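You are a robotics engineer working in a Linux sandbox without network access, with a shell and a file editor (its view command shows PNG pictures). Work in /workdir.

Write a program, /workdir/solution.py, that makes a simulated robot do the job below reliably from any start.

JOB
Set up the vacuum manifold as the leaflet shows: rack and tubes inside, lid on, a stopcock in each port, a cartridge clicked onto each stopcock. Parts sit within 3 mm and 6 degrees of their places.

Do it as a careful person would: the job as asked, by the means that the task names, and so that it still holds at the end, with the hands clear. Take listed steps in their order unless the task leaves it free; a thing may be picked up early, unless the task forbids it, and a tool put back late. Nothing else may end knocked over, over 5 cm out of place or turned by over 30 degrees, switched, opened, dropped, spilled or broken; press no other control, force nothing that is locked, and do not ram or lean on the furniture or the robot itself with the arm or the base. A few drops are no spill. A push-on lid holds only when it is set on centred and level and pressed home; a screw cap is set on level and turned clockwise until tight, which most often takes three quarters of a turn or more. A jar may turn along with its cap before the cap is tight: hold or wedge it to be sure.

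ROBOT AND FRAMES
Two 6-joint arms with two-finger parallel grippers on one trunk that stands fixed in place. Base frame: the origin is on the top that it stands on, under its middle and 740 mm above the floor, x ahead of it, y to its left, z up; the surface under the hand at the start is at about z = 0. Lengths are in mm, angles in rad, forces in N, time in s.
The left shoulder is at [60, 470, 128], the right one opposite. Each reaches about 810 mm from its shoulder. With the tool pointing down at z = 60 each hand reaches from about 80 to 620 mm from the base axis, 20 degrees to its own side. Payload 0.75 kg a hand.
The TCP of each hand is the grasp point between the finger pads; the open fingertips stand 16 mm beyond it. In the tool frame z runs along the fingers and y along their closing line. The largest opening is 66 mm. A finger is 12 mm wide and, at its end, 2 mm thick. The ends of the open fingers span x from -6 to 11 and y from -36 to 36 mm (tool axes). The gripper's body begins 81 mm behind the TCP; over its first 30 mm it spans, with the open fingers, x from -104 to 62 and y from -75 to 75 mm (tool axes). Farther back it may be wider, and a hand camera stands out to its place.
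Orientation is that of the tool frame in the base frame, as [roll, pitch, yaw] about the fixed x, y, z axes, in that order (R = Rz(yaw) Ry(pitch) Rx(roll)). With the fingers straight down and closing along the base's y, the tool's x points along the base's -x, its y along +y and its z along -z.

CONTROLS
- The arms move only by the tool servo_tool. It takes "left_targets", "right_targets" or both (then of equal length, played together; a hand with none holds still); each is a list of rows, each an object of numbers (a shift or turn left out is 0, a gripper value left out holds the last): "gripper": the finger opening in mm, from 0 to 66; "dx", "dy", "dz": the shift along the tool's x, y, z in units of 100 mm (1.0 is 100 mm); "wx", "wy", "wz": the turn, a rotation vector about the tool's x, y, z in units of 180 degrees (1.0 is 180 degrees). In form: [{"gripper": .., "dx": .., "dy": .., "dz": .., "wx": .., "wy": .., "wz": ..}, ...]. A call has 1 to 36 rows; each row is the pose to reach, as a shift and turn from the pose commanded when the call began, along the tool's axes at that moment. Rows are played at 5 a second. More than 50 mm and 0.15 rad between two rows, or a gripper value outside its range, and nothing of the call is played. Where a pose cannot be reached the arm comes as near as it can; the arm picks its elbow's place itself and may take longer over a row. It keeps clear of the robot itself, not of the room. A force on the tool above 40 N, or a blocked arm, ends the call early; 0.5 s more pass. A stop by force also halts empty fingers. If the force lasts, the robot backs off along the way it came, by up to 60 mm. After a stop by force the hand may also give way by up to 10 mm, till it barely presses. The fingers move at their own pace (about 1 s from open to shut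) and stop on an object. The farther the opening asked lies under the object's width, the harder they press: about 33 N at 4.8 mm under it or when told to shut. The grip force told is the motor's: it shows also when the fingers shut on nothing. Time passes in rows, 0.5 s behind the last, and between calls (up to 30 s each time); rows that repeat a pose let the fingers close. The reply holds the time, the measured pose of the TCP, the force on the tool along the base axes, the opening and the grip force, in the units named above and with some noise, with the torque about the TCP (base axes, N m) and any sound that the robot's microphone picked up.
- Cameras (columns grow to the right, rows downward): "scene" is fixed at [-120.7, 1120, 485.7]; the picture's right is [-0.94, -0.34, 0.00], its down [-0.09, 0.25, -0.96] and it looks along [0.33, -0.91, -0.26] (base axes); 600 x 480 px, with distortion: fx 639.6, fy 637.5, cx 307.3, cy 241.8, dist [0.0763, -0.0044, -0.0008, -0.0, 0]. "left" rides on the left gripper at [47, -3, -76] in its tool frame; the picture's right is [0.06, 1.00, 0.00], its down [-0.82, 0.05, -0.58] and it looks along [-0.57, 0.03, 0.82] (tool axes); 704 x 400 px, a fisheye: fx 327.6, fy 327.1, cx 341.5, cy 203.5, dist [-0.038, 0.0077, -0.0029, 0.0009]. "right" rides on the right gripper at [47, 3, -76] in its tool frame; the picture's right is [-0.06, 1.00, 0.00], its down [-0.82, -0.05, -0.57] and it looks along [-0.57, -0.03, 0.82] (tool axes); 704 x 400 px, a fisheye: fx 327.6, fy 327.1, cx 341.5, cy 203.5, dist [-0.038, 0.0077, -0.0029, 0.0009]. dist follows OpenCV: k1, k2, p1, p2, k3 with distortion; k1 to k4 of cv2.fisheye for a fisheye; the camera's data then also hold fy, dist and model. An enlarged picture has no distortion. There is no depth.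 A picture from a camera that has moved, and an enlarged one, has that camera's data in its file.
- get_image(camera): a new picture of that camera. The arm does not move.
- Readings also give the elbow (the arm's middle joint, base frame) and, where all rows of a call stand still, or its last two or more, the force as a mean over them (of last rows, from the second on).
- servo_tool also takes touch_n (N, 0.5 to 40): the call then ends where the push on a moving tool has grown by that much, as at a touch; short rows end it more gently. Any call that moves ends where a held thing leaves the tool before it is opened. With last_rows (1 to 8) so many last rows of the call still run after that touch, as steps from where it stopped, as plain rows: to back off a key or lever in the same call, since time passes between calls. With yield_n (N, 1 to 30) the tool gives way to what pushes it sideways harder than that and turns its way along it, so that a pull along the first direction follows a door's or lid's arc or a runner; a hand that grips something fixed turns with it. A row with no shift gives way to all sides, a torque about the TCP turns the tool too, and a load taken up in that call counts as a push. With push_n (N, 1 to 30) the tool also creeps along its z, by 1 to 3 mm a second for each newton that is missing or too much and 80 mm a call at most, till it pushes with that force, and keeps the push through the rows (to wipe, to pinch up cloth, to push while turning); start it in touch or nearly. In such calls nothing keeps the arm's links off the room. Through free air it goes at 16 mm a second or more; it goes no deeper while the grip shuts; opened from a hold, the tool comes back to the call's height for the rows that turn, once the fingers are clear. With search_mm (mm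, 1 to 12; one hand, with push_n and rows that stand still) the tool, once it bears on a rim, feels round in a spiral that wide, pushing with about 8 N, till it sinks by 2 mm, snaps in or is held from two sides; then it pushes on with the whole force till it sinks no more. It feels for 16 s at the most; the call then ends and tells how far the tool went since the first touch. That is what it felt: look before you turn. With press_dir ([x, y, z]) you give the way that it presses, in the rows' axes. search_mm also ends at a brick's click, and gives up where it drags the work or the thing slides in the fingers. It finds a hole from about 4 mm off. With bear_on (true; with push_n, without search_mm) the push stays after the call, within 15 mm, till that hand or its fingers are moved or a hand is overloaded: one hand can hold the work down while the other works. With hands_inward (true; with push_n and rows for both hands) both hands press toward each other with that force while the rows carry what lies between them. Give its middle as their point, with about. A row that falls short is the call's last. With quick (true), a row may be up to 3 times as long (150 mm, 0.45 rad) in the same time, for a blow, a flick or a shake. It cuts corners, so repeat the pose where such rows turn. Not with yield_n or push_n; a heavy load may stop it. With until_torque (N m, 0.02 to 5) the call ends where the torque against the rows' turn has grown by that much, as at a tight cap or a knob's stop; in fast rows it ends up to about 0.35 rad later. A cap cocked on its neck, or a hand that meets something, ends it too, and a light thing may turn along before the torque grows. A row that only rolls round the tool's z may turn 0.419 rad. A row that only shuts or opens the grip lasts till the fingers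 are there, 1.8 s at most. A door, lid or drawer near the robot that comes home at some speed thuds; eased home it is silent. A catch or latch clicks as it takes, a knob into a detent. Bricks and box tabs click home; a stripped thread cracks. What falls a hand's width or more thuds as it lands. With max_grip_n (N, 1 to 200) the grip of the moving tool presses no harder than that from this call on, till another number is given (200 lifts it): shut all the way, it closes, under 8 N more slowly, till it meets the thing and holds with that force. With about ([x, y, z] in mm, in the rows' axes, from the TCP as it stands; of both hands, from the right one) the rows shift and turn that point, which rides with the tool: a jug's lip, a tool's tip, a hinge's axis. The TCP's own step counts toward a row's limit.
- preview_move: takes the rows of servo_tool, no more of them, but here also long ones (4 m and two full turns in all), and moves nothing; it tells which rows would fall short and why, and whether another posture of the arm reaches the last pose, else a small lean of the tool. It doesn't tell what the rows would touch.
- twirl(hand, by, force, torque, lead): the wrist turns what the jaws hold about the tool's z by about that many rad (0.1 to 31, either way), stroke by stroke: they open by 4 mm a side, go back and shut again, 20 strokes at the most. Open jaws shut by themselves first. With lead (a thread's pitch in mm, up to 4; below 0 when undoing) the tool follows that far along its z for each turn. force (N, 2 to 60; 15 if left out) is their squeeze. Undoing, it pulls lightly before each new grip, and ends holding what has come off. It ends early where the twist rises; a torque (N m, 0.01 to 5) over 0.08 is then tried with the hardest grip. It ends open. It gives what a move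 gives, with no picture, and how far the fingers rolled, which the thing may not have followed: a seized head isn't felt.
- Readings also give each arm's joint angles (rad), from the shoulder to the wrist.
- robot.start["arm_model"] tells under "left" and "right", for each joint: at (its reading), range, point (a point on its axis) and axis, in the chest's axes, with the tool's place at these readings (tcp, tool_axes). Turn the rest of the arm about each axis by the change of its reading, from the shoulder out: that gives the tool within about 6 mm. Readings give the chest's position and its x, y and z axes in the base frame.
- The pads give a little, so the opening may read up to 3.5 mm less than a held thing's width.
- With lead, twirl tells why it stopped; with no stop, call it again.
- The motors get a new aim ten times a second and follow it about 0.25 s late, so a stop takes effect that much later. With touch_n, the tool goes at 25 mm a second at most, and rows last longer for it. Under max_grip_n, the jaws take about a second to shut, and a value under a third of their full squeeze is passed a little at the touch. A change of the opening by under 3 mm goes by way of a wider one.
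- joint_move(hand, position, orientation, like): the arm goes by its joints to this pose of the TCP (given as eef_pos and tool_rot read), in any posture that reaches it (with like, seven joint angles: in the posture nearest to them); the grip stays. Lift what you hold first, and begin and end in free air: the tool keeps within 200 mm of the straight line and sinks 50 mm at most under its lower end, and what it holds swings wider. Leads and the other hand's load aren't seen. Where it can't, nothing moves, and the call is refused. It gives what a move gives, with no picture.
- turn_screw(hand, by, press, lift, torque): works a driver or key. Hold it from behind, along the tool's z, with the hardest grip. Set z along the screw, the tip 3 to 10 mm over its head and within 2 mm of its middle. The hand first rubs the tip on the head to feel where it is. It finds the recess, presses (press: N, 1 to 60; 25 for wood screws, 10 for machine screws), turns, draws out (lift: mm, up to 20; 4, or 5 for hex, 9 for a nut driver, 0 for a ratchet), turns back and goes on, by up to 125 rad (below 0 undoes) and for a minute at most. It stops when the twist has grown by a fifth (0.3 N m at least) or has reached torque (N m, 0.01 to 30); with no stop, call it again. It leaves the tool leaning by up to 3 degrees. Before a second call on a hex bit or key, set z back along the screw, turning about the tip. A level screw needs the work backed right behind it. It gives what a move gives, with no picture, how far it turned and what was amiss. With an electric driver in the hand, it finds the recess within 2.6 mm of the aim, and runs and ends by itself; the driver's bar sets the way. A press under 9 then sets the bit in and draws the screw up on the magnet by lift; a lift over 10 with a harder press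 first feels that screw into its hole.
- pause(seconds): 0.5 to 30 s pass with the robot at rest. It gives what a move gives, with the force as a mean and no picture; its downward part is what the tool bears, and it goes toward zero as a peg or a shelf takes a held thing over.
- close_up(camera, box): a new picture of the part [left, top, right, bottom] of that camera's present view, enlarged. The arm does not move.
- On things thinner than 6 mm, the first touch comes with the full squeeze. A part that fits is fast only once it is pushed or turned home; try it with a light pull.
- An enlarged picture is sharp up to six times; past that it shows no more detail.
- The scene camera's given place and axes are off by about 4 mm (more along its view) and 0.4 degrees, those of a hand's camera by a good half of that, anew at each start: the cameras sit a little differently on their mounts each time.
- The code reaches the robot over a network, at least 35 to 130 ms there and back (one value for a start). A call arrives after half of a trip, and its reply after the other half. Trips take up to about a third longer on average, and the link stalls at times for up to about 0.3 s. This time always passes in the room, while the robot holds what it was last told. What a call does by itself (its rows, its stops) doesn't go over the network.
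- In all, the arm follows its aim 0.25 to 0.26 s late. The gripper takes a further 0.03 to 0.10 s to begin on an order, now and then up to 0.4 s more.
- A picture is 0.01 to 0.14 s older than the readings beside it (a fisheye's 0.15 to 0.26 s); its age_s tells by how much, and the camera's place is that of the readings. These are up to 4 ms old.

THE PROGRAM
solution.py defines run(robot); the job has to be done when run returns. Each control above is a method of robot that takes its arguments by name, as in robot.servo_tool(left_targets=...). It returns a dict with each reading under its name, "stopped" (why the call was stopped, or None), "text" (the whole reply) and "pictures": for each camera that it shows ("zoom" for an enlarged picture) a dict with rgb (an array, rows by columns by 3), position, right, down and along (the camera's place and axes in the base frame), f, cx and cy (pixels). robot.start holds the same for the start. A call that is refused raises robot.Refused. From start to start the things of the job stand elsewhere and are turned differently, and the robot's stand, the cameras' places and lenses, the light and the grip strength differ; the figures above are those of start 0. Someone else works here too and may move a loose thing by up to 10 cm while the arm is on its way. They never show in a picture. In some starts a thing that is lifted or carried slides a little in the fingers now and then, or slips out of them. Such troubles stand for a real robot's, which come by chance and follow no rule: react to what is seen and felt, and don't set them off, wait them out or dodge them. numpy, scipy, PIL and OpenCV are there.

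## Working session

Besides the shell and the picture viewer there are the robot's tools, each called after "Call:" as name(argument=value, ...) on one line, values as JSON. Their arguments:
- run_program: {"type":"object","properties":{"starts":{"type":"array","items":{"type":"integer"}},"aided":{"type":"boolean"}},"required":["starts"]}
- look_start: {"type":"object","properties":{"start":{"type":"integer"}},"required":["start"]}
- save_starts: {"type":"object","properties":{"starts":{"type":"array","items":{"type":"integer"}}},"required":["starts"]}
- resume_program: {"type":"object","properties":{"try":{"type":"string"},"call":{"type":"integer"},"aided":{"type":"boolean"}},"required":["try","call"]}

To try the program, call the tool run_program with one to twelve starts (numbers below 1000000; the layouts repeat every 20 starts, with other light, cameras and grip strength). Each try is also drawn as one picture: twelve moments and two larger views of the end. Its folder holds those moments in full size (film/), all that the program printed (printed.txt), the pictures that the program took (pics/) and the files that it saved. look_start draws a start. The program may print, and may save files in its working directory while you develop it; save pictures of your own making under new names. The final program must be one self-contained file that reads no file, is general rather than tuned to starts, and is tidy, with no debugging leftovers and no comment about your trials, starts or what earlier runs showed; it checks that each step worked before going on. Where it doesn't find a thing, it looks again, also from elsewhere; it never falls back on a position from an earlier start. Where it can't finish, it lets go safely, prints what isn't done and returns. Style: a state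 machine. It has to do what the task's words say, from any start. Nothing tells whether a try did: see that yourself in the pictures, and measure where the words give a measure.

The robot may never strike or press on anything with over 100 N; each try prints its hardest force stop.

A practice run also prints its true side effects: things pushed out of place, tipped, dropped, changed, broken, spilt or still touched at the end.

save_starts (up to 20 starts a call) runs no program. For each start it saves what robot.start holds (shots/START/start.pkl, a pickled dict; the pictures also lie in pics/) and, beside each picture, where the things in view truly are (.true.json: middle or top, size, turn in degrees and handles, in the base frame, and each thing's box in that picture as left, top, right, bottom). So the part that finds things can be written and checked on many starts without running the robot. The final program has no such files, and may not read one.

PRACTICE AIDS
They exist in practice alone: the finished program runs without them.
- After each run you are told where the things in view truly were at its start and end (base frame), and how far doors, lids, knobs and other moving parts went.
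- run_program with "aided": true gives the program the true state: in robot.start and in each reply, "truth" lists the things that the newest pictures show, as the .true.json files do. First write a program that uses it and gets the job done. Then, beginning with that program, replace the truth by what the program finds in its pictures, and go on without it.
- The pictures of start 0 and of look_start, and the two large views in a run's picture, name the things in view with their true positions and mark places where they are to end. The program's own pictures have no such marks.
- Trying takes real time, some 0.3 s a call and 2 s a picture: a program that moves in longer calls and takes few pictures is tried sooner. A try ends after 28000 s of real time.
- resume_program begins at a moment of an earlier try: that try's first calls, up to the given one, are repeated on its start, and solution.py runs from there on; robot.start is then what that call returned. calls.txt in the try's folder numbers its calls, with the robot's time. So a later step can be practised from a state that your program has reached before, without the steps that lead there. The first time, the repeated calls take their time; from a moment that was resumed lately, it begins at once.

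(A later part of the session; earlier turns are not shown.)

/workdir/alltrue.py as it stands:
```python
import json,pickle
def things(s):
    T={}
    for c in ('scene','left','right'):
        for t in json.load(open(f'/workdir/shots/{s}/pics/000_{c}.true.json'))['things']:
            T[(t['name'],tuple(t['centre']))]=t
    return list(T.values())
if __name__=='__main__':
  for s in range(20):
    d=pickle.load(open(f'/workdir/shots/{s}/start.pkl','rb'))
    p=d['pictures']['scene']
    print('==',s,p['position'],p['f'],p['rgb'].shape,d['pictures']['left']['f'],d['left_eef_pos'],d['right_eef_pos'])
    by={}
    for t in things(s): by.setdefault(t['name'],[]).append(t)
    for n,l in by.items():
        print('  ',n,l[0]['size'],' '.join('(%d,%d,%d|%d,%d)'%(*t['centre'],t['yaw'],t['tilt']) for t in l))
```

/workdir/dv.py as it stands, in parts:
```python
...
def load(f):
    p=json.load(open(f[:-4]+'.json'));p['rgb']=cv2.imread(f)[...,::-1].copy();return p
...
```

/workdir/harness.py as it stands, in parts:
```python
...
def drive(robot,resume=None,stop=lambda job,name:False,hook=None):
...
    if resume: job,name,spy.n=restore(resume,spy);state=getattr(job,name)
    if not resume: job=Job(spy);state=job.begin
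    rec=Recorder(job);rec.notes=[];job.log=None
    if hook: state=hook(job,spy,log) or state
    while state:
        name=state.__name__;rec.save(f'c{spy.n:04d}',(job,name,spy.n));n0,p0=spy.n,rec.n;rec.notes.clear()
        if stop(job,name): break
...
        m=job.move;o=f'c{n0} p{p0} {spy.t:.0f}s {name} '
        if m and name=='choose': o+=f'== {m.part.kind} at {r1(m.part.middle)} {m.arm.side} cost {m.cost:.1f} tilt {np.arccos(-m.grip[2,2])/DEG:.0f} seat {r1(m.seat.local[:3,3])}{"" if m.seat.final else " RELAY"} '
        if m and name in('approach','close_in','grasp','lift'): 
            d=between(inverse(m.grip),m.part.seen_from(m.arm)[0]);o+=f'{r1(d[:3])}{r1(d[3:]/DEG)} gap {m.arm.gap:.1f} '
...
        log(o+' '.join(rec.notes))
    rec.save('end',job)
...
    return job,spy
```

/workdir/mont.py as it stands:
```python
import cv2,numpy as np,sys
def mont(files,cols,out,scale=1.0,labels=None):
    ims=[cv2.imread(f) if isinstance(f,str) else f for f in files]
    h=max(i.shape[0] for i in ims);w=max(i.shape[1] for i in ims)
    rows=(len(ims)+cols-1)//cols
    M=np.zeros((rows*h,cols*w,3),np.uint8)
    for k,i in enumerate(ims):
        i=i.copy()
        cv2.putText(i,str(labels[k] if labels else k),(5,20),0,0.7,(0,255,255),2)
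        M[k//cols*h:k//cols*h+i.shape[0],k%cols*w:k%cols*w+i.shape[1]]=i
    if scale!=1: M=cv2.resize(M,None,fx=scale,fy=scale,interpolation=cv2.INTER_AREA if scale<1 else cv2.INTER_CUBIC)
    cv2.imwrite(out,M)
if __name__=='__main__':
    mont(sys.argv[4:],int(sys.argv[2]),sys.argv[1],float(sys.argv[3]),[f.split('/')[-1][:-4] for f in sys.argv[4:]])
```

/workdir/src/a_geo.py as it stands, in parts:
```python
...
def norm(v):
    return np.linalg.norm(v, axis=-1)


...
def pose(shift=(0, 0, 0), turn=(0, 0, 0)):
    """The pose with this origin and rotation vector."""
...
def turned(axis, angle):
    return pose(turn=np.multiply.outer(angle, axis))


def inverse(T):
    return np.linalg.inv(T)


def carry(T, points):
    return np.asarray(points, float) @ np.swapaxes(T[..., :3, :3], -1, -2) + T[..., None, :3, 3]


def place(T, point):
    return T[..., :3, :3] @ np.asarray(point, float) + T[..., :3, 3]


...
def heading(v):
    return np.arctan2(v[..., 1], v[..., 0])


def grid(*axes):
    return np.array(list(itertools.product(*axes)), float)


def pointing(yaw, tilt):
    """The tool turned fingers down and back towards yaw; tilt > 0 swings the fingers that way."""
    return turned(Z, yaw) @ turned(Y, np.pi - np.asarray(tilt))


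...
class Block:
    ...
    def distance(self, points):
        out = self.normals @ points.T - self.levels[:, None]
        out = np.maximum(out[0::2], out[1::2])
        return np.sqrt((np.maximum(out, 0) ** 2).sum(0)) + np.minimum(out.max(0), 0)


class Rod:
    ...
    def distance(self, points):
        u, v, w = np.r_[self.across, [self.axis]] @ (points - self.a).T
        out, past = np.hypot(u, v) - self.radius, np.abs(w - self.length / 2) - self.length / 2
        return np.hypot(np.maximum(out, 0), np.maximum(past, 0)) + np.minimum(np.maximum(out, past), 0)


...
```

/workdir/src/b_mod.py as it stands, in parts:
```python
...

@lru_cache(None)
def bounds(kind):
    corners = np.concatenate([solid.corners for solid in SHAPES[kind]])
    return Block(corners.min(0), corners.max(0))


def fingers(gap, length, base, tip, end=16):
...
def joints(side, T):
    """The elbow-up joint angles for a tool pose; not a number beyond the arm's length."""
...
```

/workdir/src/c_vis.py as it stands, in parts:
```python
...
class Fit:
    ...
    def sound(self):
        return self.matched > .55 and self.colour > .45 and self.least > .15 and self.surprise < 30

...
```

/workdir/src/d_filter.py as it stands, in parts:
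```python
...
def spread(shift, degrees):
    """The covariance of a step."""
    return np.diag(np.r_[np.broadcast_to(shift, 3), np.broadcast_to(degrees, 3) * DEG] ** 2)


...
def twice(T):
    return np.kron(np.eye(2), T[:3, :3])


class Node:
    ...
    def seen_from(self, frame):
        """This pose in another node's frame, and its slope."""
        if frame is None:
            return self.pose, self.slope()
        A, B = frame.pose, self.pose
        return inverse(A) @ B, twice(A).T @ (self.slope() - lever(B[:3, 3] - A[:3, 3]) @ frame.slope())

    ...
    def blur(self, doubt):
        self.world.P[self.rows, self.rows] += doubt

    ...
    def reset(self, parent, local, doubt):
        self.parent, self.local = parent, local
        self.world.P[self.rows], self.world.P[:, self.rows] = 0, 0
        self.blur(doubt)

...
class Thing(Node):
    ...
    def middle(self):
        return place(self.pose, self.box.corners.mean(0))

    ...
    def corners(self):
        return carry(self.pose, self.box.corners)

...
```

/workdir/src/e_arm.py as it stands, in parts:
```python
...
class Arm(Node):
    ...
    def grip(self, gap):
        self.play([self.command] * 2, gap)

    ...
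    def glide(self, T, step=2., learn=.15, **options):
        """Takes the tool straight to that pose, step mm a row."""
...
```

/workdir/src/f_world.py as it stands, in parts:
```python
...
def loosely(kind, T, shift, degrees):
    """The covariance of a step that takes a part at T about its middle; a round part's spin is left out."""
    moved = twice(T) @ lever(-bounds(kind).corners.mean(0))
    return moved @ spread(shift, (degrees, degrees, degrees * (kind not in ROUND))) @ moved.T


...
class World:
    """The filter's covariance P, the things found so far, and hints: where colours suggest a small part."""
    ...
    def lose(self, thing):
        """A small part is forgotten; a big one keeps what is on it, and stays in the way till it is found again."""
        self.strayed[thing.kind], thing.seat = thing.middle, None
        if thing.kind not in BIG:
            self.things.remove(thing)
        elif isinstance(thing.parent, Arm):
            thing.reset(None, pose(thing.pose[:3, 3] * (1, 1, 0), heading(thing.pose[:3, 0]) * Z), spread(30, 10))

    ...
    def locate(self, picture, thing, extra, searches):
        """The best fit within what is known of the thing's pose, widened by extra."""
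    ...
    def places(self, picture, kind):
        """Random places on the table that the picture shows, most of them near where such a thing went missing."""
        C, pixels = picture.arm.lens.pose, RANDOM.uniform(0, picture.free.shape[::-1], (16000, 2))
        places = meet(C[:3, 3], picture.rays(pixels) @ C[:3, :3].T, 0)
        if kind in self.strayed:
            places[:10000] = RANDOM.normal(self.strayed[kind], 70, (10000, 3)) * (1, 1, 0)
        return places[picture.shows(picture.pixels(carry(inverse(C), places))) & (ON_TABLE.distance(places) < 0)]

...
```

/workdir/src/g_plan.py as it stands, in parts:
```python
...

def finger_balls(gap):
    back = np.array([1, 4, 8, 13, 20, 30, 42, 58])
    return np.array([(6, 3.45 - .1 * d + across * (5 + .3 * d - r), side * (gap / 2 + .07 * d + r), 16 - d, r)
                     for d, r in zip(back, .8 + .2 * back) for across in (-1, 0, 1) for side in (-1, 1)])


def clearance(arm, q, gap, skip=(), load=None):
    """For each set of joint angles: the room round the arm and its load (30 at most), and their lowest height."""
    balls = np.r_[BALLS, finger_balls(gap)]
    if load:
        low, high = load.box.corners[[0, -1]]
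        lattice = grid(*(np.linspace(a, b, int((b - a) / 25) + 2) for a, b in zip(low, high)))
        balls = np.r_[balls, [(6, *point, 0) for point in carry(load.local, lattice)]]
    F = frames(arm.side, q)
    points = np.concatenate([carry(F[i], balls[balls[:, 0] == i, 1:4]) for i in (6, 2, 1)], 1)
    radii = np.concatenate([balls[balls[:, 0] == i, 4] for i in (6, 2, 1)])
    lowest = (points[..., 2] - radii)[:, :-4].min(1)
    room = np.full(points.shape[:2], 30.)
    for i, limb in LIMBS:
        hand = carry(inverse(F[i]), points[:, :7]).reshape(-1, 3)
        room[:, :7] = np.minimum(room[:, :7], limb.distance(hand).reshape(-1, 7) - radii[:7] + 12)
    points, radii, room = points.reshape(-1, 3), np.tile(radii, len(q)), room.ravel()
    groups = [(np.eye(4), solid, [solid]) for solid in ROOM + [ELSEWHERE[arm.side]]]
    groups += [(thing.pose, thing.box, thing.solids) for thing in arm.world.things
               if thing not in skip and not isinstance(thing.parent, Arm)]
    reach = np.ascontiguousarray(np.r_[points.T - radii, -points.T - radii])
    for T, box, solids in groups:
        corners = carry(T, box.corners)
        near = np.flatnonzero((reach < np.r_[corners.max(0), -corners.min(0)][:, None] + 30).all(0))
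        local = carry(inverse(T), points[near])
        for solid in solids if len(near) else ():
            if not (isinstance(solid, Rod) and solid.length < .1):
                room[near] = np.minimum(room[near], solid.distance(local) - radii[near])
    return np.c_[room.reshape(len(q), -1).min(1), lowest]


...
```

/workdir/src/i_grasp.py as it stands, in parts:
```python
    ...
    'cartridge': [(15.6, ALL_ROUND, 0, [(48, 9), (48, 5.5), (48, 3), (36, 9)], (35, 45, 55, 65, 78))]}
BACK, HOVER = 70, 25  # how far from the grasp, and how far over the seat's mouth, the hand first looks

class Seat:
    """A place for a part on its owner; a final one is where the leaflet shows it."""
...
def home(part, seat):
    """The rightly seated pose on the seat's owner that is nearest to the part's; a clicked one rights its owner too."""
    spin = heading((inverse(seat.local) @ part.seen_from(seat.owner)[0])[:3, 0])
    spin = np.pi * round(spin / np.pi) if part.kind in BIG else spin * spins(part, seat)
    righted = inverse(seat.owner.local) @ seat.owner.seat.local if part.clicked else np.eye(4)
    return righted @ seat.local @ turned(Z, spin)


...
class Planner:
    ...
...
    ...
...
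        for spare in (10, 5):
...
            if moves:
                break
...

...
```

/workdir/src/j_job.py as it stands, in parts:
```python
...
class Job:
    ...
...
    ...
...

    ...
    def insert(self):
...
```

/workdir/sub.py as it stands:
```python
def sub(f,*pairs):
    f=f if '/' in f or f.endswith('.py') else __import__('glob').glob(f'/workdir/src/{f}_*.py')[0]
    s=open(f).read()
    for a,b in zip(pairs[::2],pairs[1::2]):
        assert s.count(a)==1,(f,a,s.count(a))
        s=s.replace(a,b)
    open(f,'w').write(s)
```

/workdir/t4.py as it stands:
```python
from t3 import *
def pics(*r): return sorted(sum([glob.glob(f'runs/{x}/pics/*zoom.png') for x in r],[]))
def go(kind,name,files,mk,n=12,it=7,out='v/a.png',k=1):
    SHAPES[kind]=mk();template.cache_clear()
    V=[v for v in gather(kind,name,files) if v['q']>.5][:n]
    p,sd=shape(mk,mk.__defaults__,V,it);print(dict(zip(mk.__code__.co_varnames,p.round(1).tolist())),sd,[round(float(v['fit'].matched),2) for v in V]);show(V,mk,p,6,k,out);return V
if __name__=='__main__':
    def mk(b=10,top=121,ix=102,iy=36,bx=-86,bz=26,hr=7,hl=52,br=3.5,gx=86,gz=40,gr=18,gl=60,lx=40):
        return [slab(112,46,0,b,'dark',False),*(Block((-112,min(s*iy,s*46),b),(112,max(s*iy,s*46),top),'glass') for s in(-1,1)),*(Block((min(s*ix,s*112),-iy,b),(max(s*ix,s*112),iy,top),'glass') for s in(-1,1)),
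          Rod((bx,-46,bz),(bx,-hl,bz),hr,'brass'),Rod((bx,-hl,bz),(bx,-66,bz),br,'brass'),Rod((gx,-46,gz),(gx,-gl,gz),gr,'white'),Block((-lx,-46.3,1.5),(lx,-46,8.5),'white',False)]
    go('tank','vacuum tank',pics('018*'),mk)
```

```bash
        return [seat for seat in self.seats(kind, table) if all(part.seat is not seat for part in self.world.things)]

    def take_stock(self):
        """Notes which parts stand in a station, and which have left their seats."""
        for part in self.world.things:
            if part.seat and (part.seat.owner not in self.world.things or misfit(part, part.seat) > 6):
                part.seat, part.clicked = None, False
            if not part.seat:
                part.seat = next((seat for seat in self.free(part.kind, STATIONS) if misfit(part, seat) < 3), None)

    def spots(self, part):
        """Open places on the table to lay a small part down, those between the arms first."""
        at = RANDOM.uniform((80, -400, 10), (600, 400, 10), (400, 3))
        room = np.min([solid.distance(at) for solid in ROOM[1:]] + [
            thing.distance(at) - 40 * (thing.kind in ('tank', 'leaflet')) for thing in self.world.things if thing is not part], 0)
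        order = np.argsort(np.abs(at[:, 1]) / 4 - np.minimum(room, 80) + RANDOM.uniform(0, 60, len(at)))
        lying = pose((-part.box.size / 2, 0, -.5), 90 * DEG * Y)
        return [Seat(self.world.table, pose(at[i], RANDOM.uniform(-np.pi, np.pi) * Z) @ lying, 0, False)
                for i in order[room[order] > 50][:20] if part.kind not in BIG]

    def moves(self, part, seats, W=None):
        """The best move to each of the seats that can be reached, the cheapest first."""
        for spare in (10, 5):
            moves = [move for arm in self.arms for move in plan(arm, part, part.pose if W is None else W, seats, spare, self.whim)]
            if moves:
                break
        return sorted(moves, key=lambda move: move.cost)

    def relay(self, part, seat):
        """A move to a place from which the part can go on to the seat."""
        for places in self.free(part.kind, STATIONS), self.spots(part) * (part.kind != 'tube'):
            for move in self.moves(part, places)[:8]:
                if self.moves(part, [seat], move.seat.owner.pose @ move.goal):
                    return move
        for other in self.world.all('tube') * (part.kind == 'tube'):  # a seated tube moves on and leaves its hole
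            if other.seat and other.seat.final and other not in self.shifted:
                for move in self.moves(other, [seat]):
                    self.shifted.append(other)
                    return move
        return None

    def next_move(self, kind):
        """Pairs the loose parts with the free seats, and begins with the hardest pair."""
        seats = self.free(kind)
        loose = [part for part in self.world.all(kind) if not (part.seat and part.seat.final)]
        direct = {(part, move.seat): move for part in loose for move in self.moves(part, seats)[::-1]}
        costs = np.array([[direct[part, seat].cost if (part, seat) in direct else 99 for seat in seats] for part in loose])

        def hardness(pair):
            move = direct.get(pair)
            return move.cost + norm(move.seat.pose[:3, 3] - SHOULDERS[move.arm.side]) / 20 if move else 999

        for pair in sorted(((loose[i], seats[j]) for i, j in zip(*linear_sum_assignment(costs))), key=hardness, reverse=True):
            move = direct.get(pair) or self.relay(*pair)
            if move:
                return move
        for part in RANDOM.permutation(loose):
            for move in self.moves(part, self.free(kind, STATIONS) * (not part.seat)) or self.moves(part, self.spots(part)):
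                return move
        return None
'''
open('/workdir/src/i_grasp.py','w').write(s)
sub('b','''POLE = [''',tables+'''POLE = [''')
sub('i','''    return T, strain(arm, T, seat.depth + HOVER, width + 6, part, cost + 6 * (norm(sight[..., :2]) - .5) ** 2)''','''    unseen = place(inverse(G), 0 * Z)[..., 0] > 30
    return T, strain(arm, T, seat.depth + HOVER, width + 6, part, cost + 6 * (norm(sight[..., :2]) - .5) ** 2 + 3 * unseen)''',
"""    'stopcock': [(12.4,""","""    'stopcock': [(12.4,""")
E
cat > src/j_job.py <<'E'


# ---------------------------------------------------------------- the job

WEIGHTS = {'rack': 1.2, 'lid': 2.}
PRESSES = {'lid': 18, 'stopcock': 14, 'cartridge': 16}
LIMITS = (.62, .75, .9, np.inf)  # the misfit that is let pass, by how often the part has been righted


class Job:
    """The state machine: each state is a method that returns the next one."""

    def __init__(self, robot):
        self.robot, self.hands = robot, Hands(robot)
        self.world, self.arms = self.hands.world, self.hands.arms
        self.planner, self.count = Planner(self.world, self.arms), Counter()
        self.move, self.origin, self.free_height, self.stopping = None, None, 0, False

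    def step(self, state):
        try:
            return state()
        except (Trouble, self.robot.Refused, ValueError) as trouble:
            print(f'{state.__name__}: {trouble}')
            if self.tries(('trouble', self.progress()), 16):
                return self.recover
            return self.give_up if self.tries('last steps', 6) else self.report

    def tries(self, what, most):
        """Counts a try, and tells whether it is still allowed."""
        self.count[what] += 1
        return self.count[what] <= most

    def seated(self, *kinds):
        return [part for part in self.world.things if part.kind in kinds and part.seat and part.seat.final]

    def progress(self):
        return len(self.seated(*SEATS))

    def amiss(self, part):
        """Whether a seated part should be righted."""
        unclicked = part.kind == 'cartridge' and not part.clicked
        return unclicked or misfit(part, part.seat) > LIMITS[min(self.count['right', part], 3)]

    def aim(self, height, aside=(0, 0)):
        """The tool's pose that holds the part that high over its seat."""
        return self.move.seat.owner.pose @ pose((*aside, height)) @ self.move.goal @ inverse(self.move.part.local)

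    def astray(self):
        """The step from the part's goal to where it is, in the axes of the seat's owner."""
        return between(self.move.goal, self.move.part.seen_from(self.move.seat.owner)[0])

    def mouth(self):
        """Points round the opening of the seat."""
        seat, part = self.move.seat, self.move.part
        if part.kind in BIG and seat.final:
            return carry(seat.owner.pose, grid((-114, -57, 0, 57, 114), (-48, 48), (15, 122)))
        return carry(seat.pose @ pose(seat.depth * Z), grid((-24, -8, 8, 24), (-16, 0, 16), (-10, 1)))

    def look(self, margin=30, seat=False):
        """Looks at the part, and at its seat too if told; returns the things seen."""
        arm, part = self.move.arm, self.move.part
        points, chief = (np.r_[part.corners, self.mouth()], (part, self.move.seat.owner)) if seat else (part.corners, (part,))
        return self.world.update(arm.close_up(points, margin), chief)

    def holding(self):
        return -5 < self.move.arm.gap - self.move.width < 3

    # ------------------------------------------------------------ finding the things

    def begin(self):
        for arm in self.arms:
            arm.wake()
            self.hands.park(arm)
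        return self.survey

    def survey(self):
        self.hands.survey()
        if self.world.clutter > 110:
            if (any(map(self.world.missing, BIG)) or self.hands.unseen.sum() > 55) and self.tries('survey', 25):
                return self.survey
            self.world.clutter = 110
        return self.search

    def search(self):
        def visits(hint):
            return sum(norm(hint.at - at) < 40 for at in self.hands.examined)

        hints = [hint for hint in self.world.hints if visits(hint) < 3 and self.world.missing(hint.kind)]
        if not hints:
            return self.choose
        self.hands.examine(min(hints, key=lambda hint: 1000 * visits(hint) + norm(hint.at - self.arms[1].pose[:3, 3])))
        return self.search

    def inspect(self):
        """Views what has been put together so far."""
        shut = self.seated('lid')
        parts = self.seated('lid', 'stopcock', 'cartridge') if shut else self.seated('rack', 'tube')
        points = np.concatenate([carry(part.pose, part.box.corners[1::2] + Z) for part in parts or self.world.all('tank')])
        self.world.update(self.hands.view(points, 270), parts + self.world.all('tank'), 400)
        return self.choose

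    # ------------------------------------------------------------ choosing the next move

    def choose(self):
        world, planner, progress = self.world, self.planner, self.progress()
        self.move, planner.whim = None, 1.5 * self.count['trouble', progress]
        if self.stopping or not self.tries(('choose', progress), 70):
            return self.finish
        planner.take_stock()
        covered = self.seated('rack', 'tube') * len(self.seated('lid')) + [part.seat.owner for part in self.seated('cartridge')]
        for kind in SEATS:
            for part in self.seated(kind):
                if part not in covered and self.amiss(part):
                    self.move = next(iter(planner.moves(part, [part.seat])), None)
                    if self.move:
                        return self.approach
                    self.count['right', part] += 1
            free, owner = planner.free(kind), SEATS[kind][0]
            if world.missing(owner) or (free and world.missing(kind)):
                if self.tries(('survey', progress), 3 if len(world.all(kind)) > len(self.seated(kind)) and kind not in BIG else 25):
                    return self.survey
                if kind in BIG or len(world.all(kind)) == len(self.seated(kind)):
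                    return self.finish
            if free and kind in BIG and self.tries(('inspect', kind), 2):
                return self.inspect
            if free:
                self.move = planner.next_move(kind)
                if not self.move:
                    raise Trouble(f'no way to move a {kind}')
                return self.approach
        return self.inspect if self.tries(('inspect', None), 2) else self.finish

    # ------------------------------------------------------------ taking a part

    def approach(self):
        arm, part = self.move.arm, self.move.part
        before = part.pose
        self.hands.go(arm, [joints(arm.side, before @ self.move.grip @ pose(-BACK * Z))])
        if clearance(arm, arm.q[None], OPEN)[0, 0] > 5:
            arm.grip(OPEN)
        if part not in self.look(40) and part not in self.look(90):
            return self.miss
        change = between(before, part.pose)
        if norm(change[:3]) > 9 or norm(change[3:]) > 9 * DEG or (part.seat is self.move.seat and not self.amiss(part)):
            return self.choose
        arm.grip(self.move.opening)
        return self.close_in

    def miss(self):
        """The part does not show where it should: it is looked for from elsewhere."""
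        part = self.move.part
        if part not in self.world.update(self.hands.view(carry(part.pose, part.box.corners * 1.3), 240), [part], 400):
            self.hands.lose(part)
        raise Trouble(f'the {part.kind} did not show where it was')

    def close_in(self):
        arm, part = self.move.arm, self.move.part
        arm.glide(part.pose @ self.move.grip @ pose(-25 * Z), 6)
        if part not in self.look() and part not in self.look(70) and part.misses:
            raise Trouble(f'the {part.kind} is not in front of the fingers')
        return self.grasp

    def grasp(self):
        arm, part, grip = self.move.arm, self.move.part, self.move.grip
        arm.glide(part.pose @ grip, 2.5)
        arm.grip(0)
        if not self.holding():
            part.blur(loosely(part.kind, part.local, 3, 200 / part.box.size))
            raise Trouble(f'the fingers missed the {part.kind}')
        self.origin = part.seat or Seat(self.world.table, part.pose, 0, False)
        self.free_height, self.count['jam'], arm.clicked = part.pose[2, 3] + lift_of(part), 0, False
        arm.held, arm.push = part, WEIGHTS.get(part.kind, 0) * Z
        part.attach(arm, loosely(part.kind, inverse(grip), 1.3, 130 / part.box.size))
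        ends = (grip[2, 3] + np.array([[-8], [8]])) * grip[2, :3]  # the fingers centre these points of its axis
        slope = np.c_[[Y, Y], np.cross(ends, Y)]
        part.observe(arm, inverse(grip), slope.T @ slope / .4 ** 2)
        if part.seat is not self.move.seat:
            return self.lift
        self.count['right', part] += 1
        self.look(15, True)
        return self.right

    def lift(self):
        arm, part = self.move.arm, self.move.part
        arm.push = WEIGHTS.get(part.kind, 0) * Z
        arm.glide(pose(max(self.free_height - part.pose[2, 3], 0) * Z) @ arm.pose, 3)
        part.seat = None
        if not self.holding():
            raise Trouble(f'the {part.kind} slipped out')
        if part not in self.look(15):
            part.blur(loosely(part.kind, part.local, 2, 400 / part.box.size))
            self.look(50)
        return self.carry

    # ------------------------------------------------------------ seating it

    def carry(self):
        arm, part, planner = self.move.arm, self.move.part, self.planner
        wanted = [self.move.seat] + planner.free(part.kind) if self.count['jam'] < 9 and not self.stopping else []
        self.move = replan(self.move, wanted + planner.free(part.kind, STATIONS) + [self.origin] + planner.spots(part)) or self.move
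        seat, seen = self.move.seat, []
        for glances in (2 * (part.kind in BIG) or self.count['jam'] > 0, 1):
            for _ in range(glances * (seat.depth > 0)):
                self.hands.glance(arm, self.aim(seat.depth + HOVER), self.mouth())
                seen += self.world.update(arm.close_up(self.mouth(), 30), [seat.owner])
            if part.kind in BIG and seat.final and seat.owner not in seen and seat.owner.misses:
                return self.find_owner
            self.hands.go(arm, [joints(arm.side, self.aim(seat.depth + HOVER))])
            seen += self.look(15, True)
            if seat.owner in seen or not seat.depth:
                break
        return self.align if seat.depth else self.lay

    def find_owner(self):
        owner = self.move.seat.owner
        self.hands.lose(owner)
        while self.world.missing(owner.kind) and self.tries('find owner', 12):
            self.hands.survey()
        if self.world.missing(owner.kind):
            return self.give_up
        return self.carry

    def lay(self):
        self.move.arm.glide(self.aim(0), 2.5, 0)
        return self.release

    def align(self):
        arm, seat = self.move.arm, self.move.seat
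        arm.push = WEIGHTS.get(self.move.part.kind, 0) * Z
        self.free_height = seat.pose[2, 3] + seat.depth + 12
        arm.glide(self.aim(seat.depth + 9), 2.5)
        self.look(8, True)
        return self.insert

    def insert(self):
        """Goes in by up to 10 mm, and on only if the part has passed the rim; later tries feel round a little."""
        arm, seat = self.move.arm, self.move.seat
        aside = RANDOM.normal(0, .8 * (self.count['jam'] > 1), 2)
        arm.glide(self.aim(seat.depth + 4, aside), 1.5)
        arm.glide(self.aim(max(seat.depth - 10, 0), aside), 1.3, 0)
        if seat.depth > 20:
            if self.astray()[2] > seat.depth - 4:
                arm.press(5)
                arm.ease()
            if self.astray()[2] > seat.depth - 3:
                return self.jammed
            arm.glide(self.aim(0), 3, 0)
        return self.press

    def right(self):
        """Shifts and turns a part that is in its seat."""
        part, seat = self.move.part, self.move.seat
        self.move = self.move._replace(goal=home(part, seat))
        self.move.arm.glide(self.aim(0), 1, 0)
        if part.clicked:
            seat.owner.blur(spread(.3, (1.5, 1.5, 4)))
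        return self.press

    def press(self):
        arm, part, seat = self.move.arm, self.move.part, self.move.seat
        snaps, arm.push = seat.final and part.kind == 'cartridge', 0 * Z
        arm.press(PRESSES.get(part.kind, 4) if seat.final and not part.clicked else 4)
        if snaps and not (arm.clicked or part.clicked):
            arm.press(5)
        arm.ease()
        part.clicked |= snaps and arm.clicked
        self.look(8, True)
        if not part.clicked and self.astray()[2] > (2 if snaps else 3):
            return self.jammed
        part.clicked = snaps and (part.clicked or not self.tries(('silent', part), 1))
        if seat.final and not snaps and misfit(part, seat) > .5 and self.tries(('in hand', part), 2):
            return self.right
        return self.release

    def jammed(self):
        """The part bears on something: most times a new look from close by will do."""
        self.count['jam'] += 1
        print(f'the {self.move.part.kind} did not go in')
        if not self.count['jam'] % 3:
            raise Trouble('taking it out for a new approach')
        if self.astray()[2] < self.move.seat.depth - 10:
            self.move.arm.glide(pose((self.free_height - self.move.part.pose[2, 3]) * Z) @ self.move.arm.pose, 3)
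        return self.align

    def release(self):
        arm, part, seat = self.move.arm, self.move.part, self.move.seat
        arm.push = 0 * Z
        arm.grip(self.move.width + 6)
        arm.held, part.seat = None, seat if seat.depth else None
        part.attach(seat.owner, loosely(part.kind, self.move.goal, 1, 60 / part.box.size) * (1 if seat.depth else 9))
        if part.clicked:
            part.reset(seat.owner, seat.local @ turned(Z, heading(part.local[:3, 0])), spread(.2, (.4, .4, 0)))
        arm.glide(arm.pose @ pose(-45 * Z), 4)
        return self.check

    def check(self):
        part, seat = self.move.part, self.move.seat
        if part not in self.look(15, True) and part not in self.look(60, True) and (part.misses or not seat.depth):
            return self.miss
        if part.kind in BIG and seat.final and part.local[0, 0] < 0 and not self.planner.places.get((part, NEXT[part.kind])):
            part.local = part.local @ turned(Z, np.pi)
        return self.choose

    # ------------------------------------------------------------ trouble, and the end

    def recover(self):
        arm = self.move.arm if self.move else None
        if arm and arm.held:
            arm.grip(0)
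            if self.holding():
                self.count['jam'] += self.count['trouble', self.progress()] > 4
                return self.release if arm.held.clicked else self.lift
            self.hands.lose(arm.held)
            arm.held, arm.push = None, 0 * Z
        move, self.move = self.move, None
        if move and (arm.gap < move.width or move.part.distance(arm.pose[None, :3, 3]) < 30):
            arm.grip(move.opening)
            arm.glide(arm.pose @ pose(-45 * Z), 4)
        return self.search if self.world.clutter == 110 else self.survey

    def give_up(self):
        """What is held is put back; then nothing more is begun."""
        self.stopping = True
        if self.move and self.move.arm.held and self.count['last steps'] < 4:
            return self.recover
        if self.move and self.move.arm.held:
            return self.set_down
        return self.finish

    def set_down(self):
        """Lowers the part straight onto what is under it."""
        arm = self.move.arm
        for _ in range(30):
            before = arm.pose[2, 3]
            arm.glide(pose(-15 * Z) @ arm.pose, 2, 0)
            if arm.pose[2, 3] > before - 6:
                break
        self.move = self.move._replace(seat=Seat(self.world.table, self.move.part.pose, 0, False))
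        return self.release

    def finish(self):
        for arm in self.arms:
            self.hands.park(arm)
        return self.report

    def report(self):
        for kind in SEATS:
            done = [part for part in self.seated(kind) if misfit(part, part.seat) < 1 and (part.clicked or kind != 'cartridge')]
            if len(done) < COUNTS[kind]:
                print(f'not done: {COUNTS[kind] - len(done)} of {COUNTS[kind]} {kind}(s) not seen in place')
E
python - <<'E'
from sub import sub
sub('j',"part.local[0, 0] < 0 and not self.planner.places.get((part, NEXT[part.kind])):","part.local[0, 0] < 0:")
sub('harness.py','''    if resume:
        for t in job.world.nodes:
            if isinstance(t,Thing): t.solids,t.box=SHAPES[t.kind],bounds(t.kind)
            pass
        for (o,k),ss in job.places.items():
            tb=SEATS if ss[0].final else STATIONS
            for s_,at in zip(ss,tb[k][1]): s_.local,s_.depth=pose(at),tb[k][2]
''','','''        try: state=job.step(state) if hasattr(job,'step') else state()
        except Trouble as e: log(f'TROUBLE {e}');print('TROUBLE',name,e);state=None
        except Exception: log(traceback.format_exc());print(traceback.format_exc()[-600:]);state=None
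''','''        def wrapped(state=state):
            try: return state()
            except (Trouble,robot.Refused): raise
            except Exception: log(traceback.format_exc());raise
        wrapped.__name__=name;cpu=time.process_time()
        try: state=job.step(wrapped)
        except Exception: real_print(traceback.format_exc()[-400:]);state=None
''','''        if m and name in('carry','align','insert','sink','press','release','check'): d=job.astray();o+=f'{r1(d[:3])}{r1(d[3:]/DEG)} '
''','''        if m and name in('carry','align','insert','right','lay','press','release','check'): d=job.astray();o+=f'{r1(d[:3])}{r1(d[3:]/DEG)} '
        if time.process_time()-cpu>5: o+=f'cpu{time.process_time()-cpu:.0f} '
''',"    print('calls',spy.n,'pics',rec.n,'cpu',round(time.process_time()),{k:sum(bool(p.seat and p.seat.final) for p in job.world.all(k)) for k in SEATS})",
"    real_print('cpu',round(time.process_time()),[len(job.seated(k)) for k in SEATS],'troubles',sum(v for k,v in job.count.items() if k[0]=='trouble'))",
"    out=open('log.txt','w',buffering=1);log=lambda s:print(s,file=out);spy=Spy(robot,log)","    out=open('log.txt','w',buffering=1);log=lambda s:real_print(s,file=out);spy=Spy(robot,log);dv.print=lambda s:log('!! '+s)",
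"import dv,traceback\n","import dv,traceback\nreal_print=print\n",
"""    if r is not None and hasattr(Recorder,'me'): Recorder""","""    if r is not None and f and hasattr(Recorder,'me'): Recorder""",
"def locate(self,*a,**k): self.lastfit=_locate(self,*a,**k);return self.lastfit","def locate(self,*a,**k):\n    f=_locate(self,*a,**k);self.lastfit=max(f,self.lastfit,key=lambda f:f.merit) if getattr(self,'lastfit',None) else f;return f")
E
cat > solution.py <<'E'
import sys; sys.path.insert(0,'/workdir')
from harness import *
def run(robot):
    drive(robot)
E
python -c "from harness import *"; python -m pyflakes --version 2>&1 | head -1; sed -n 1,40p t5.py | cut -c1-200 | head -12
```

```text
python3.13: No module named pyflakes
from t4 import *
def side_of(p,arms):
    C=camera_pose(p);best=None
    for a in arms:
        q=joints(a.side,C@inverse(a.mount))
        if within(q): best=a if best is None else None
    return best
def replay(run,verbose=True,n=99):
    st=int(run.split('start')[1]);h=Hands(Fake(st));w=h.world;V=[]
    sides=pickle.load(open(f'runs/{run}/log.pkl','rb')) if run[:3]=='016' else ['left']*3+['right']*5
    for sd,f in list(zip(sides,pics(run)))[:n]:
        p=load(f);a=h.arms[sd=='right'];a.gap=66;t=time.time();pic=a.develop(p)
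```

```bash
cd /workdir && python - <<'E'
from sub import sub
sub('j','''        if part.kind in BIG and seat.final and part.local[0, 0] < 0:
            part.local = part.local @ turned(Z, np.pi)
''','','''        if part.clicked:
            part.reset(''','''        if part.kind in BIG and part.local[0, 0] < 0:
            part.local = part.local @ turned(Z, np.pi)
        if part.clicked:
            part.reset(''','''        self.free_height = seat.pose[2, 3] + seat.depth + 12
''','''        self.free_height, arm.clicked = seat.pose[2, 3] + seat.depth + 12, False
''','ends = (grip[2, 3] + np.array([[-8], [8]]))','ends = (place(grip, 10 * Z)[2] + np.array([[-8], [8]]))',
'''            self.hands.lose(arm.held)
            arm.held, arm.push = None, 0 * Z
''','''            return self.dropped
''','''    def give_up(self):''','''    def dropped(self):
        """The part has left the fingers: if it was over its seat or its old place, it is looked for there first."""
        arm, part = self.move.arm, self.move.part
        arm.held, arm.push = None, 0 * Z
        under = [seat for seat in (self.move.seat, self.origin) if norm((part.pose - seat.pose)[:2, 3]) < 8]
        if not under:
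            self.hands.lose(part)
            return self.recover
        seat = under[0]
        part.reset(seat.owner, home(part, seat), loosely(part.kind, seat.local, 3, 300 / part.box.size))
        part.seat = seat if seat.depth else None
        arm.grip(self.move.opening)
        arm.glide(arm.pose @ pose(-45 * Z), 4)
        return self.miss

    def give_up(self):''','''        if part.kind in BIG and part.local[0, 0] < 0:
            part.local = part.local @ turned(Z, np.pi)
''','')
sub('i','''    righted = inverse(seat.owner.local) @ seat.owner.seat.local if part.clicked else np.eye(4)''','''    righted = inverse(seat.owner.local) @ seat.owner.seat.local if part.clicked and seat.owner.seat else np.eye(4)''',
'''        owners = [owner for owner in self.world.all(name) if name not in SEATS or (owner.seat and owner.seat.final)]
        return [seat for owner in owners for seat in self.places.setdefault(
            (owner, kind), [Seat(owner, pose(at), depth, table is SEATS) for at in spots])]
''','''        owners = [owner for owner in self.world.all(name) if name not in SEATS or (owner.seat and owner.seat.final)]
        for owner in owners:
            turn = np.pi * (name == 'lid' and owner.local[0, 0] < 0) * Z  # the handles go to the tank's front
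            self.places.setdefault((owner, kind), [Seat(owner, pose(at, turn), depth, table is SEATS) for at in spots])
        return [seat for owner in owners for seat in self.places[owner, kind]]
''')
sub('f','''        extra = loosely(thing.kind, thing.seen_from(lens)[0], 3, 400 / thing.box.size)
        if loose and not (fit.sound() and (searches == 1 or fit.matched > .72)):
            other = self.locate(picture, thing, extra, searches)
''','''        flat = thing.kind in BIG and not isinstance(thing.parent, Arm)
        extra = spread((3, 3, .5), (.2, .2, 2)) if flat else loosely(thing.kind, thing.local, 3, 400 / thing.box.size)
        if loose and not (fit.sound() and (searches == 1 or fit.matched > .72)):
            axes = twice(thing.seen_from(lens)[0] @ inverse(thing.local))
            other = self.locate(picture, thing, axes @ extra @ axes.T, searches)
''','''            thing.blur(loosely(thing.kind, thing.local, 3, 400 / thing.box.size))''','''            thing.blur(extra)''')
E
grep -n "def things" -A12 *.py | cut -c1-220 | head -16; python - <<'E'
import sys;sys.path.insert(0,'/workdir')
from t5 import things
import collections
for s in range(20):
    T=things(s);c=collections.Counter(t['name'].split()[-1][:4] for t in T);print(s,dict(c),[(t['name'].split()[-1][:4],*[round(x) for x in t['centre'][:2]],round(t['yaw'])) for t in T if t['name'].split()[-1] in('tank','lid','rack')])
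E
```

```text
alltrue.py:2:def things(s):
alltrue.py-3-    T={}
alltrue.py-4-    for c in ('scene','left','right'):
alltrue.py-5-        for t in json.load(open(f'/workdir/shots/{s}/pics/000_{c}.true.json'))['things']:
alltrue.py-6-            T[(t['name'],tuple(t['centre']))]=t
alltrue.py-7-    return list(T.values())
alltrue.py-8-if __name__=='__main__':
alltrue.py-9-  for s in range(20):
alltrue.py-10-    d=pickle.load(open(f'/workdir/shots/{s}/start.pkl','rb'))
alltrue.py-11-    p=d['pictures']['scene']
alltrue.py-12-    print('==',s,p['position'],p['f'],p['rgb'].shape,d['pictures']['left']['f'],d['left_eef_pos'],d['right_eef_pos'])
alltrue.py-13-    by={}
alltrue.py-14-    for t in things(s): by.setdefault(t['name'],[]).append(t)
0 {'tank': 1, 'rack': 1, 'tube': 6, 'lid': 1, 'stop': 6, 'cart': 1} [('tank', 281, 13, -87), ('rack', 174, 279, -93), ('lid', 195, -280, -90)]
1 {'tank': 1, 'rack': 1, 'tube': 6, 'lid': 1, 'stop': 6, 'cart': 1} [('tank', 334, -5, -87), ('rack', 155, 2, -78), ('lid', 245, -280, -90)]
2 {'tank': 1, 'rack': 1, 'tube': 6, 'lid': 1, 'stop': 6, 'cart': 1} [('tank', 190, -66, -174), ('rack', 250, 270, -90), ('lid', 245, -280, -90)]
3 {'tank': 1, 'rack': 1, 'tube': 6, 'lid': 1, 'stop': 5, 'cart': 2} [('tank', 335, -5, -90), ('rack', 234, 278, -97), ('lid', 245, -280, -90)]
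4 {'tank': 1, 'rack': 1, 'tube': 6, 'lid': 1, 'stop': 6, 'cart': 1} [('tank', 333, 7, -173), ('rack', 181, 258, -96), ('lid', 245, -280, -90)]
5 {'tank': 1, 'rack': 1, 'tube': 6, 'lid': 1, 'stop': 6, 'cart': 1} [('tank', 280, 9, -89), ('rack', 184, 273, -93), ('lid', 195, -280, -90)]
6 {'tank': 1, 'rack': 1, 'tube': 6, 'lid': 1, 'stop': 6, 'cart': 1} [('tank', 484, -46, 101), ('rack', 302, 215, -89), ('lid', 328, -335, 93)]
7 {'tank': 1, 'rack': 1, 'tube': 6, 'lid': 1, 'stop': 6, 'cart': 1} [('tank', 226, 6, -60), ('rack', 252, 269, -90), ('lid', 245, -280, -90)]
8 {'tank': 1, 'rack': 1, 'tube': 6, 'lid': 1, 'stop': 6, 'cart': 1} [('tank', 417, -35, -18), ('rack', 277, 233, -96), ('lid', 295, -330, -90)]
9 {'tank': 1, 'rack': 1, 'tube': 6, 'lid': 1, 'stop': 6, 'cart': 1} [('tank', 240, -11, -67), ('rack', 198, 261, -89), ('lid', 195, -280, -90)]
10 {'tank': 1, 'rack': 1, 'tube': 6, 'lid': 1, 'stop': 6, 'cart': 1} [('tank', 335, -5, -90), ('rack', 191, 291, -99), ('lid', 245, -280, -90)]
11 {'tank': 1, 'rack': 1, 'tube': 6, 'lid': 1, 'stop': 6, 'cart': 1} [('tank', 335, -5, -90), ('rack', 184, 254, -108), ('lid', 245, -280, -90)]
12 {'tank': 1, 'rack': 1, 'tube': 6, 'lid': 1, 'stop': 6, 'cart': 1} [('tank', 290, -43, 16), ('rack', 181, 186, -85), ('lid', 245, -330, -90)]
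13 {'tank': 1, 'rack': 1, 'tube': 6, 'lid': 1, 'stop': 6, 'cart': 1} [('tank', 322, 14, -94), ('rack', 250, 270, -90), ('lid', 245, -280, -90)]
14 {'tank': 1, 'rack': 1, 'tube': 6, 'lid': 1, 'stop': 6, 'cart': 1} [('tank', 266, -11, 166), ('rack', 180, 247, -85), ('lid', 245, -280, -90)]
15 {'tank': 1, 'rack': 1, 'tube': 6, 'lid': 1, 'stop': 6, 'cart': 1} [('tank', 253, -54, -176), ('rack', 243, 207, 97), ('lid', 278, -313, -90)]
16 {'tank': 1, 'rack': 1, 'tube': 6, 'lid': 1, 'stop': 6, 'cart': 1} [('tank', 196, 2, -70), ('rack', 268, 285, -63), ('lid', 241, -273, -90)]
17 {'tank': 1, 'rack': 1, 'tube': 6, 'lid': 1, 'stop': 6, 'cart': 1} [('tank', 304, 16, -87), ('rack', 200, 270, -90), ('lid', 195, -280, -90)]
18 {'tank': 1, 'rack': 1, 'tube': 6, 'lid': 1, 'stop': 6, 'cart': 1} [('tank', 182, 6, -109), ('rack', 178, 280, -78), ('lid', 145, -280, -90)]
19 {'tank': 1, 'rack': 1, 'tube': 6, 'lid': 1, 'stop': 6, 'cart': 1} [('tank', 216, 12, 166), ('rack', 175, 275, -93), ('lid', 245, -280, -90)]
```

```bash
cd /workdir && cat > dry.py <<'E'
"ideal motion, true poses: tests planner, routes and the state logic"
from dv import *
import dv,traceback
from alltrue import things
NMS={'vacuum tank':'tank','collection rack':'rack','manifold lid':'lid','collection tube':'tube','stopcock':'stopcock','extraction cartridge':'cartridge'}
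class R(Fake):
    class Refused(Exception): pass
def follow(s,path,*a,**k): s.reading=np.array(path[-1])-s.local;Dry.moves+=1
def grip(s,g): s.gap=g if g else Dry.job.move.width-1.5
def press(s,f): s.clicked=True
Arm.follow,Arm.grip,Arm.press,Arm.ease,Arm.wake=follow,grip,press,lambda s:0,lambda s:0
Arm.close_up=lambda s,*a:None
World.update=lambda s,p,chief=(),*a:list(chief)
class Dry: moves=0
def scatter_parts(w,kind,n,rng,lying=.8):
    for _ in range(n):
        while 1:
            lie=rng.random()<lying;xy=rng.uniform((40,-470),(590,200));yaw=rng.uniform(-np.pi,np.pi)
            if kind=='cartridge': T=turned(Y,88.3*DEG)@pose(-37*Z);z=8.9
            elif lie: T=turned(Y,90*DEG)@turned(Z,rng.choice([0,np.pi,0,np.pi,-np.pi/2])+rng.normal(0,.2))@pose(-18.5*Z);z=6.4
            else: T=np.eye(4);z=0
            T=pose((*xy,z),yaw*Z)@T;c=carry(T,bounds(kind).corners);c=np.r_[c,[c.mean(0)]]
            if min(t.distance(c).min() if t.kind!='leaflet' else t.distance(c).min()-10 for t in w.things)>12 and min(s.distance(c).min() for s in ROOM[1:])>15 and norm(xy)<680: break
        w.add(kind,None,T,spread(.1,.1))
def layout(s):
    "kind,pose list: found in a run if there is one, else from the truth"
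    f=f'/workdir/worlds/{s%20}.pkl'
    if os.path.exists(f): return pickle.load(open(f,'rb'))
    out=[]
    for t in things(s%20):
        k=NMS[t['name']];Rm=turned(Z,t['yaw']*DEG)@turned(Y,t['tilt']*DEG);out.append((k,pose(t['centre'])@Rm@pose(-bounds(k).corners.mean(0)*(k=='tank',k in('tank','stopcock'),1))))
    L=[T for k,T in out if k=='lid'][0];out.append(('parts tray',pose((L[0,3]+105,L[1,3],0))))
    tb=np.array([T for k,T in out if k=='tube']);out.append(('tube tray',pose((*tb[:,:2,3].mean(0),0),(heading(tb[0,:3,0])+np.pi/2)*Z)@pose((-61,0,0))))
    tank=[T for k,T in out if k=='tank'][0]
    if tank[0,3]<400: out.append(('leaflet',pose((510,-10,0),-np.pi/2*Z)))
    return out
def build(s):
    job=Dry.job=Job(R(s));w=job.world;rng=np.random.default_rng(s)
    for k,T in layout(s):
        if s<20 or k not in('stopcock','cartridge'): w.add(k,None,T,spread(.1,.1))
    scatter_parts(w,'stopcock',6-len(w.all('stopcock')),rng,.5);scatter_parts(w,'cartridge',6-len(w.all('cartridge')),rng)
    w.clutter=110
    for a in job.arms: a.reading=joints(a.side,pose((300,SHOULDERS[a.side][1],330))@pointing(0,0))
    return job
def dry(s,verbose=False):
    job=build(s);state=job.choose;o=[];t0=time.process_time();dv.print=lambda m:o.append('!'+m.split(':')[0]+'('+m.split(': ')[-1][:22]+')')
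    n=0
    while state:
        name=state.__name__
        def wrapped(state=state):
            try: return state()
            except Trouble: raise
            except Exception: print(traceback.format_exc());raise SystemExit
        wrapped.__name__=name
        state=job.step(wrapped);m=job.move
        if name=='choose' and m:
            o.append(f"{m.part.kind[0].upper() if m.part.pose[2,2]>.9 else m.part.kind[0]}{m.arm.side[0]}{m.cost:.0f}"+('' if m.seat.final else '>st' if m.seat.depth else '>tb')+('>sh' if m.part.seat and m.part.seat.final else ''))
        if sum(x[0]=='!' for x in o)>3: break
    ok=job.progress()==20
    print(s,'OK' if ok else 'FAIL',round(time.process_time()-t0),' '.join(o if verbose else [x for x in o if '>' in x or x[0]=='!']),*([] if ok else [(t.kind[0],*t.middle.round().astype(int).tolist()) for t in job.world.things if t.kind in SEATS and not(t.seat and t.seat.final)]),flush=True)
    return job
if __name__=='__main__':
    for s in sys.argv[1:]:
        if s!='v': dry(int(s),'v' in sys.argv)
E
export OMP_NUM_THREADS=1; (timeout 500 python dry.py v 0 2 6 & timeout 500 python dry.py v 12 8 19; wait)
```

```text
0 OK 61 Rl2 Tl3 Tl3 Tl2 Tl2 Tl2 Tl2 Lr3 Sr3 Sr3 Sr3 Sr3 Sl3 Sl3 cr15 cr7 cl5 cr6 cl5 cr5
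12 FAIL 111 Rl4 Tl3 Tl3 Tl3 Tl2 Tl2 Tl2 Lr3 Sr3 Sr3 Sr3 Sr4 Sr4 Sr3 cr7 cl5 cr5 cr6 !choose(no way to move a cartr) !choose(no way to move a cartr) !choose(no way to move a cartr) !choose(no way to move a cartr) ('c', 441, -68, 9) ('c', 139, -91, 9)
2 FAIL 64 Rl4 Tl3 Tl3 Tl3 Tl3 Tl3 Tl3 Lr2 Sr3 Sr3 Sr3 Sr2 Sr3 !choose(no way to move a stopc) !choose(no way to move a stopc) !choose(no way to move a stopc) !choose(no way to move a stopc) ('s', 138, -303, 5) ('c', 416, 39, 9) ('c', 204, 76, 9) ('c', 402, -93, 9) ('c', 366, 108, 9) ('c', 356, -56, 9) ('c', 72, 188, 9)
6 FAIL 4 !choose(no way to move a rack) !choose(no way to move a rack) !choose(no way to move a rack) !choose(no way to move a rack) ('r', 302, 215, 52) ('t', 416, 278, 49) ('t', 417, 216, 49) ('t', 418, 154, 49) ('t', 501, 279, 49) ('t', 502, 217, 49) ('t', 503, 155, 49) ('l', 328, -335, 24) ('s', 361, -151, 19) ('s', 226, -312, 19) ('s', 467, -519, 19) ('s', 195, -265, 19) ('s', 502, -539, 19) ('s', 563, -460, 19) ('c', 322, -122, 9) ('c', 388, -18, 9) ('c', 154, 99, 9) ('c', 192, 130, 9) ('c', 90, -286, 9) ('c', 109, -77, 9)
8 FAIL 82 Rl4 Tl14 Tl9 Tl5 Tl3 Tl3 Tl3 Lr3 sr10 Sr4 Sr4 Sr3 Sr3 Sl3 cr9 cr5 cr5 cr6 cr5 !choose(no way to move a cartr) !choose(no way to move a cartr) !choose(no way to move a cartr) !choose(no way to move a cartr) ('c', 540, -323, 12)
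19 OK 58 Rl2 Tl2 Tl2 Tl2 Tl2 Tl2 Tl2 Lr2 Sr3 Sr3 Sr3 Sr3 Sr3 Sr3 cr6 cl8 cr5 cr6 cl6 cr5
```

```bash
cd /workdir && python - <<'E'
from sub import sub
s=open('src/i_grasp.py').read();a=s.index('    def spots(');b=s.index('    def moves(')
s=s[:a]+'''    def spots(self, part):
        """Open places on the table to put the part down, those between the arms first; a small one is laid."""
        rest = pose(.5 * Z) if part.kind in BIG else pose((-part.box.size / 2, 0, 9.5), 90 * DEG * Y)
        T = pose(RANDOM.uniform((80, -400, 0), (600, 400, 0), (600, 3)), np.outer(RANDOM.uniform(-np.pi, np.pi, 600), Z)) @ rest
        points = carry(T, lattice(part.box)).reshape(-1, 3)
        room = np.min([solid.distance(points) for solid in ROOM[1:]] + [
            thing.distance(points) for thing in self.world.things if thing is not part], 0).reshape(len(T), -1).min(1)
        order = np.argsort(np.abs(T[:, 1, 3]) / 4 - np.minimum(room, 80) + RANDOM.uniform(0, 60, len(T)))
        return [Seat(self.world.table, T[i], 0, False) for i in order[room[order] > 22][:20]]

'''+s[b:]
open('src/i_grasp.py','w').write(s)
sub('g','''        low, high = load.box.corners[[0, -1]]
        lattice = grid(*(np.linspace(a, b, int((b - a) / 25) + 2) for a, b in zip(low, high)))
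        balls = np.r_[balls, [(6, *point, 0) for point in carry(load.local, lattice)]]
''','''        balls = np.r_[balls, [(6, *point, 0) for point in carry(load.local, lattice(load.box))]]
''','''def clearance(''','''@lru_cache(None)
def lattice(box):
    return grid(*(np.linspace(a, b, int((b - a) / 25) + 2) for a, b in zip(*box.corners[[0, -1]])))


def clearance(''','def finger_balls(','@lru_cache(64)\ndef finger_balls(')
sub('i','BACK, HOVER = 70, 25','BACK, HOVER = 70, 18')
sub('harness.py',"        if stop(job,name): break\n","""        if stop(job,name): break
        if name=='choose' and not resume and not hasattr(rec,'found'):
            rec.found=1;pickle.dump([(t.kind,t.pose) for t in job.world.things],open('world.pkl','wb'));log('FOUND '+str([len(job.world.all(k)) for k in COUNTS]))
""")
E
export OMP_NUM_THREADS=1; (timeout 500 python dry.py v 6 & timeout 500 python dry.py v 15; wait)
```

```text
15 FAIL 79 Rl4 Tl5 Tl3 Tl3 Tl3 Tl3 Tl2 Lr2 Sr7 Sr4 Sr3 Sr4 Sr3 Sr3 cl8 cl7 cr7 cr9 cr6 !choose(no way to move a cartr) !choose(no way to move a cartr) !choose(no way to move a cartr) !choose(no way to move a cartr) ('c', 476, -41, 9)
6 FAIL 81 Rl2>tb Rr7 Tl9 Tr5>sh Tl9 Tr10 Tl5 Tl5 Tl5 Lr3 Sr4 Sr4 Sr4 Sr5 Sr3 Sr3 cl5 cr6 cr8 cr5 cr5 !choose(no way to move a cartr) !choose(no way to move a cartr) !choose(no way to move a cartr) !choose(no way to move a cartr) ('c', 388, -18, 9)
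```

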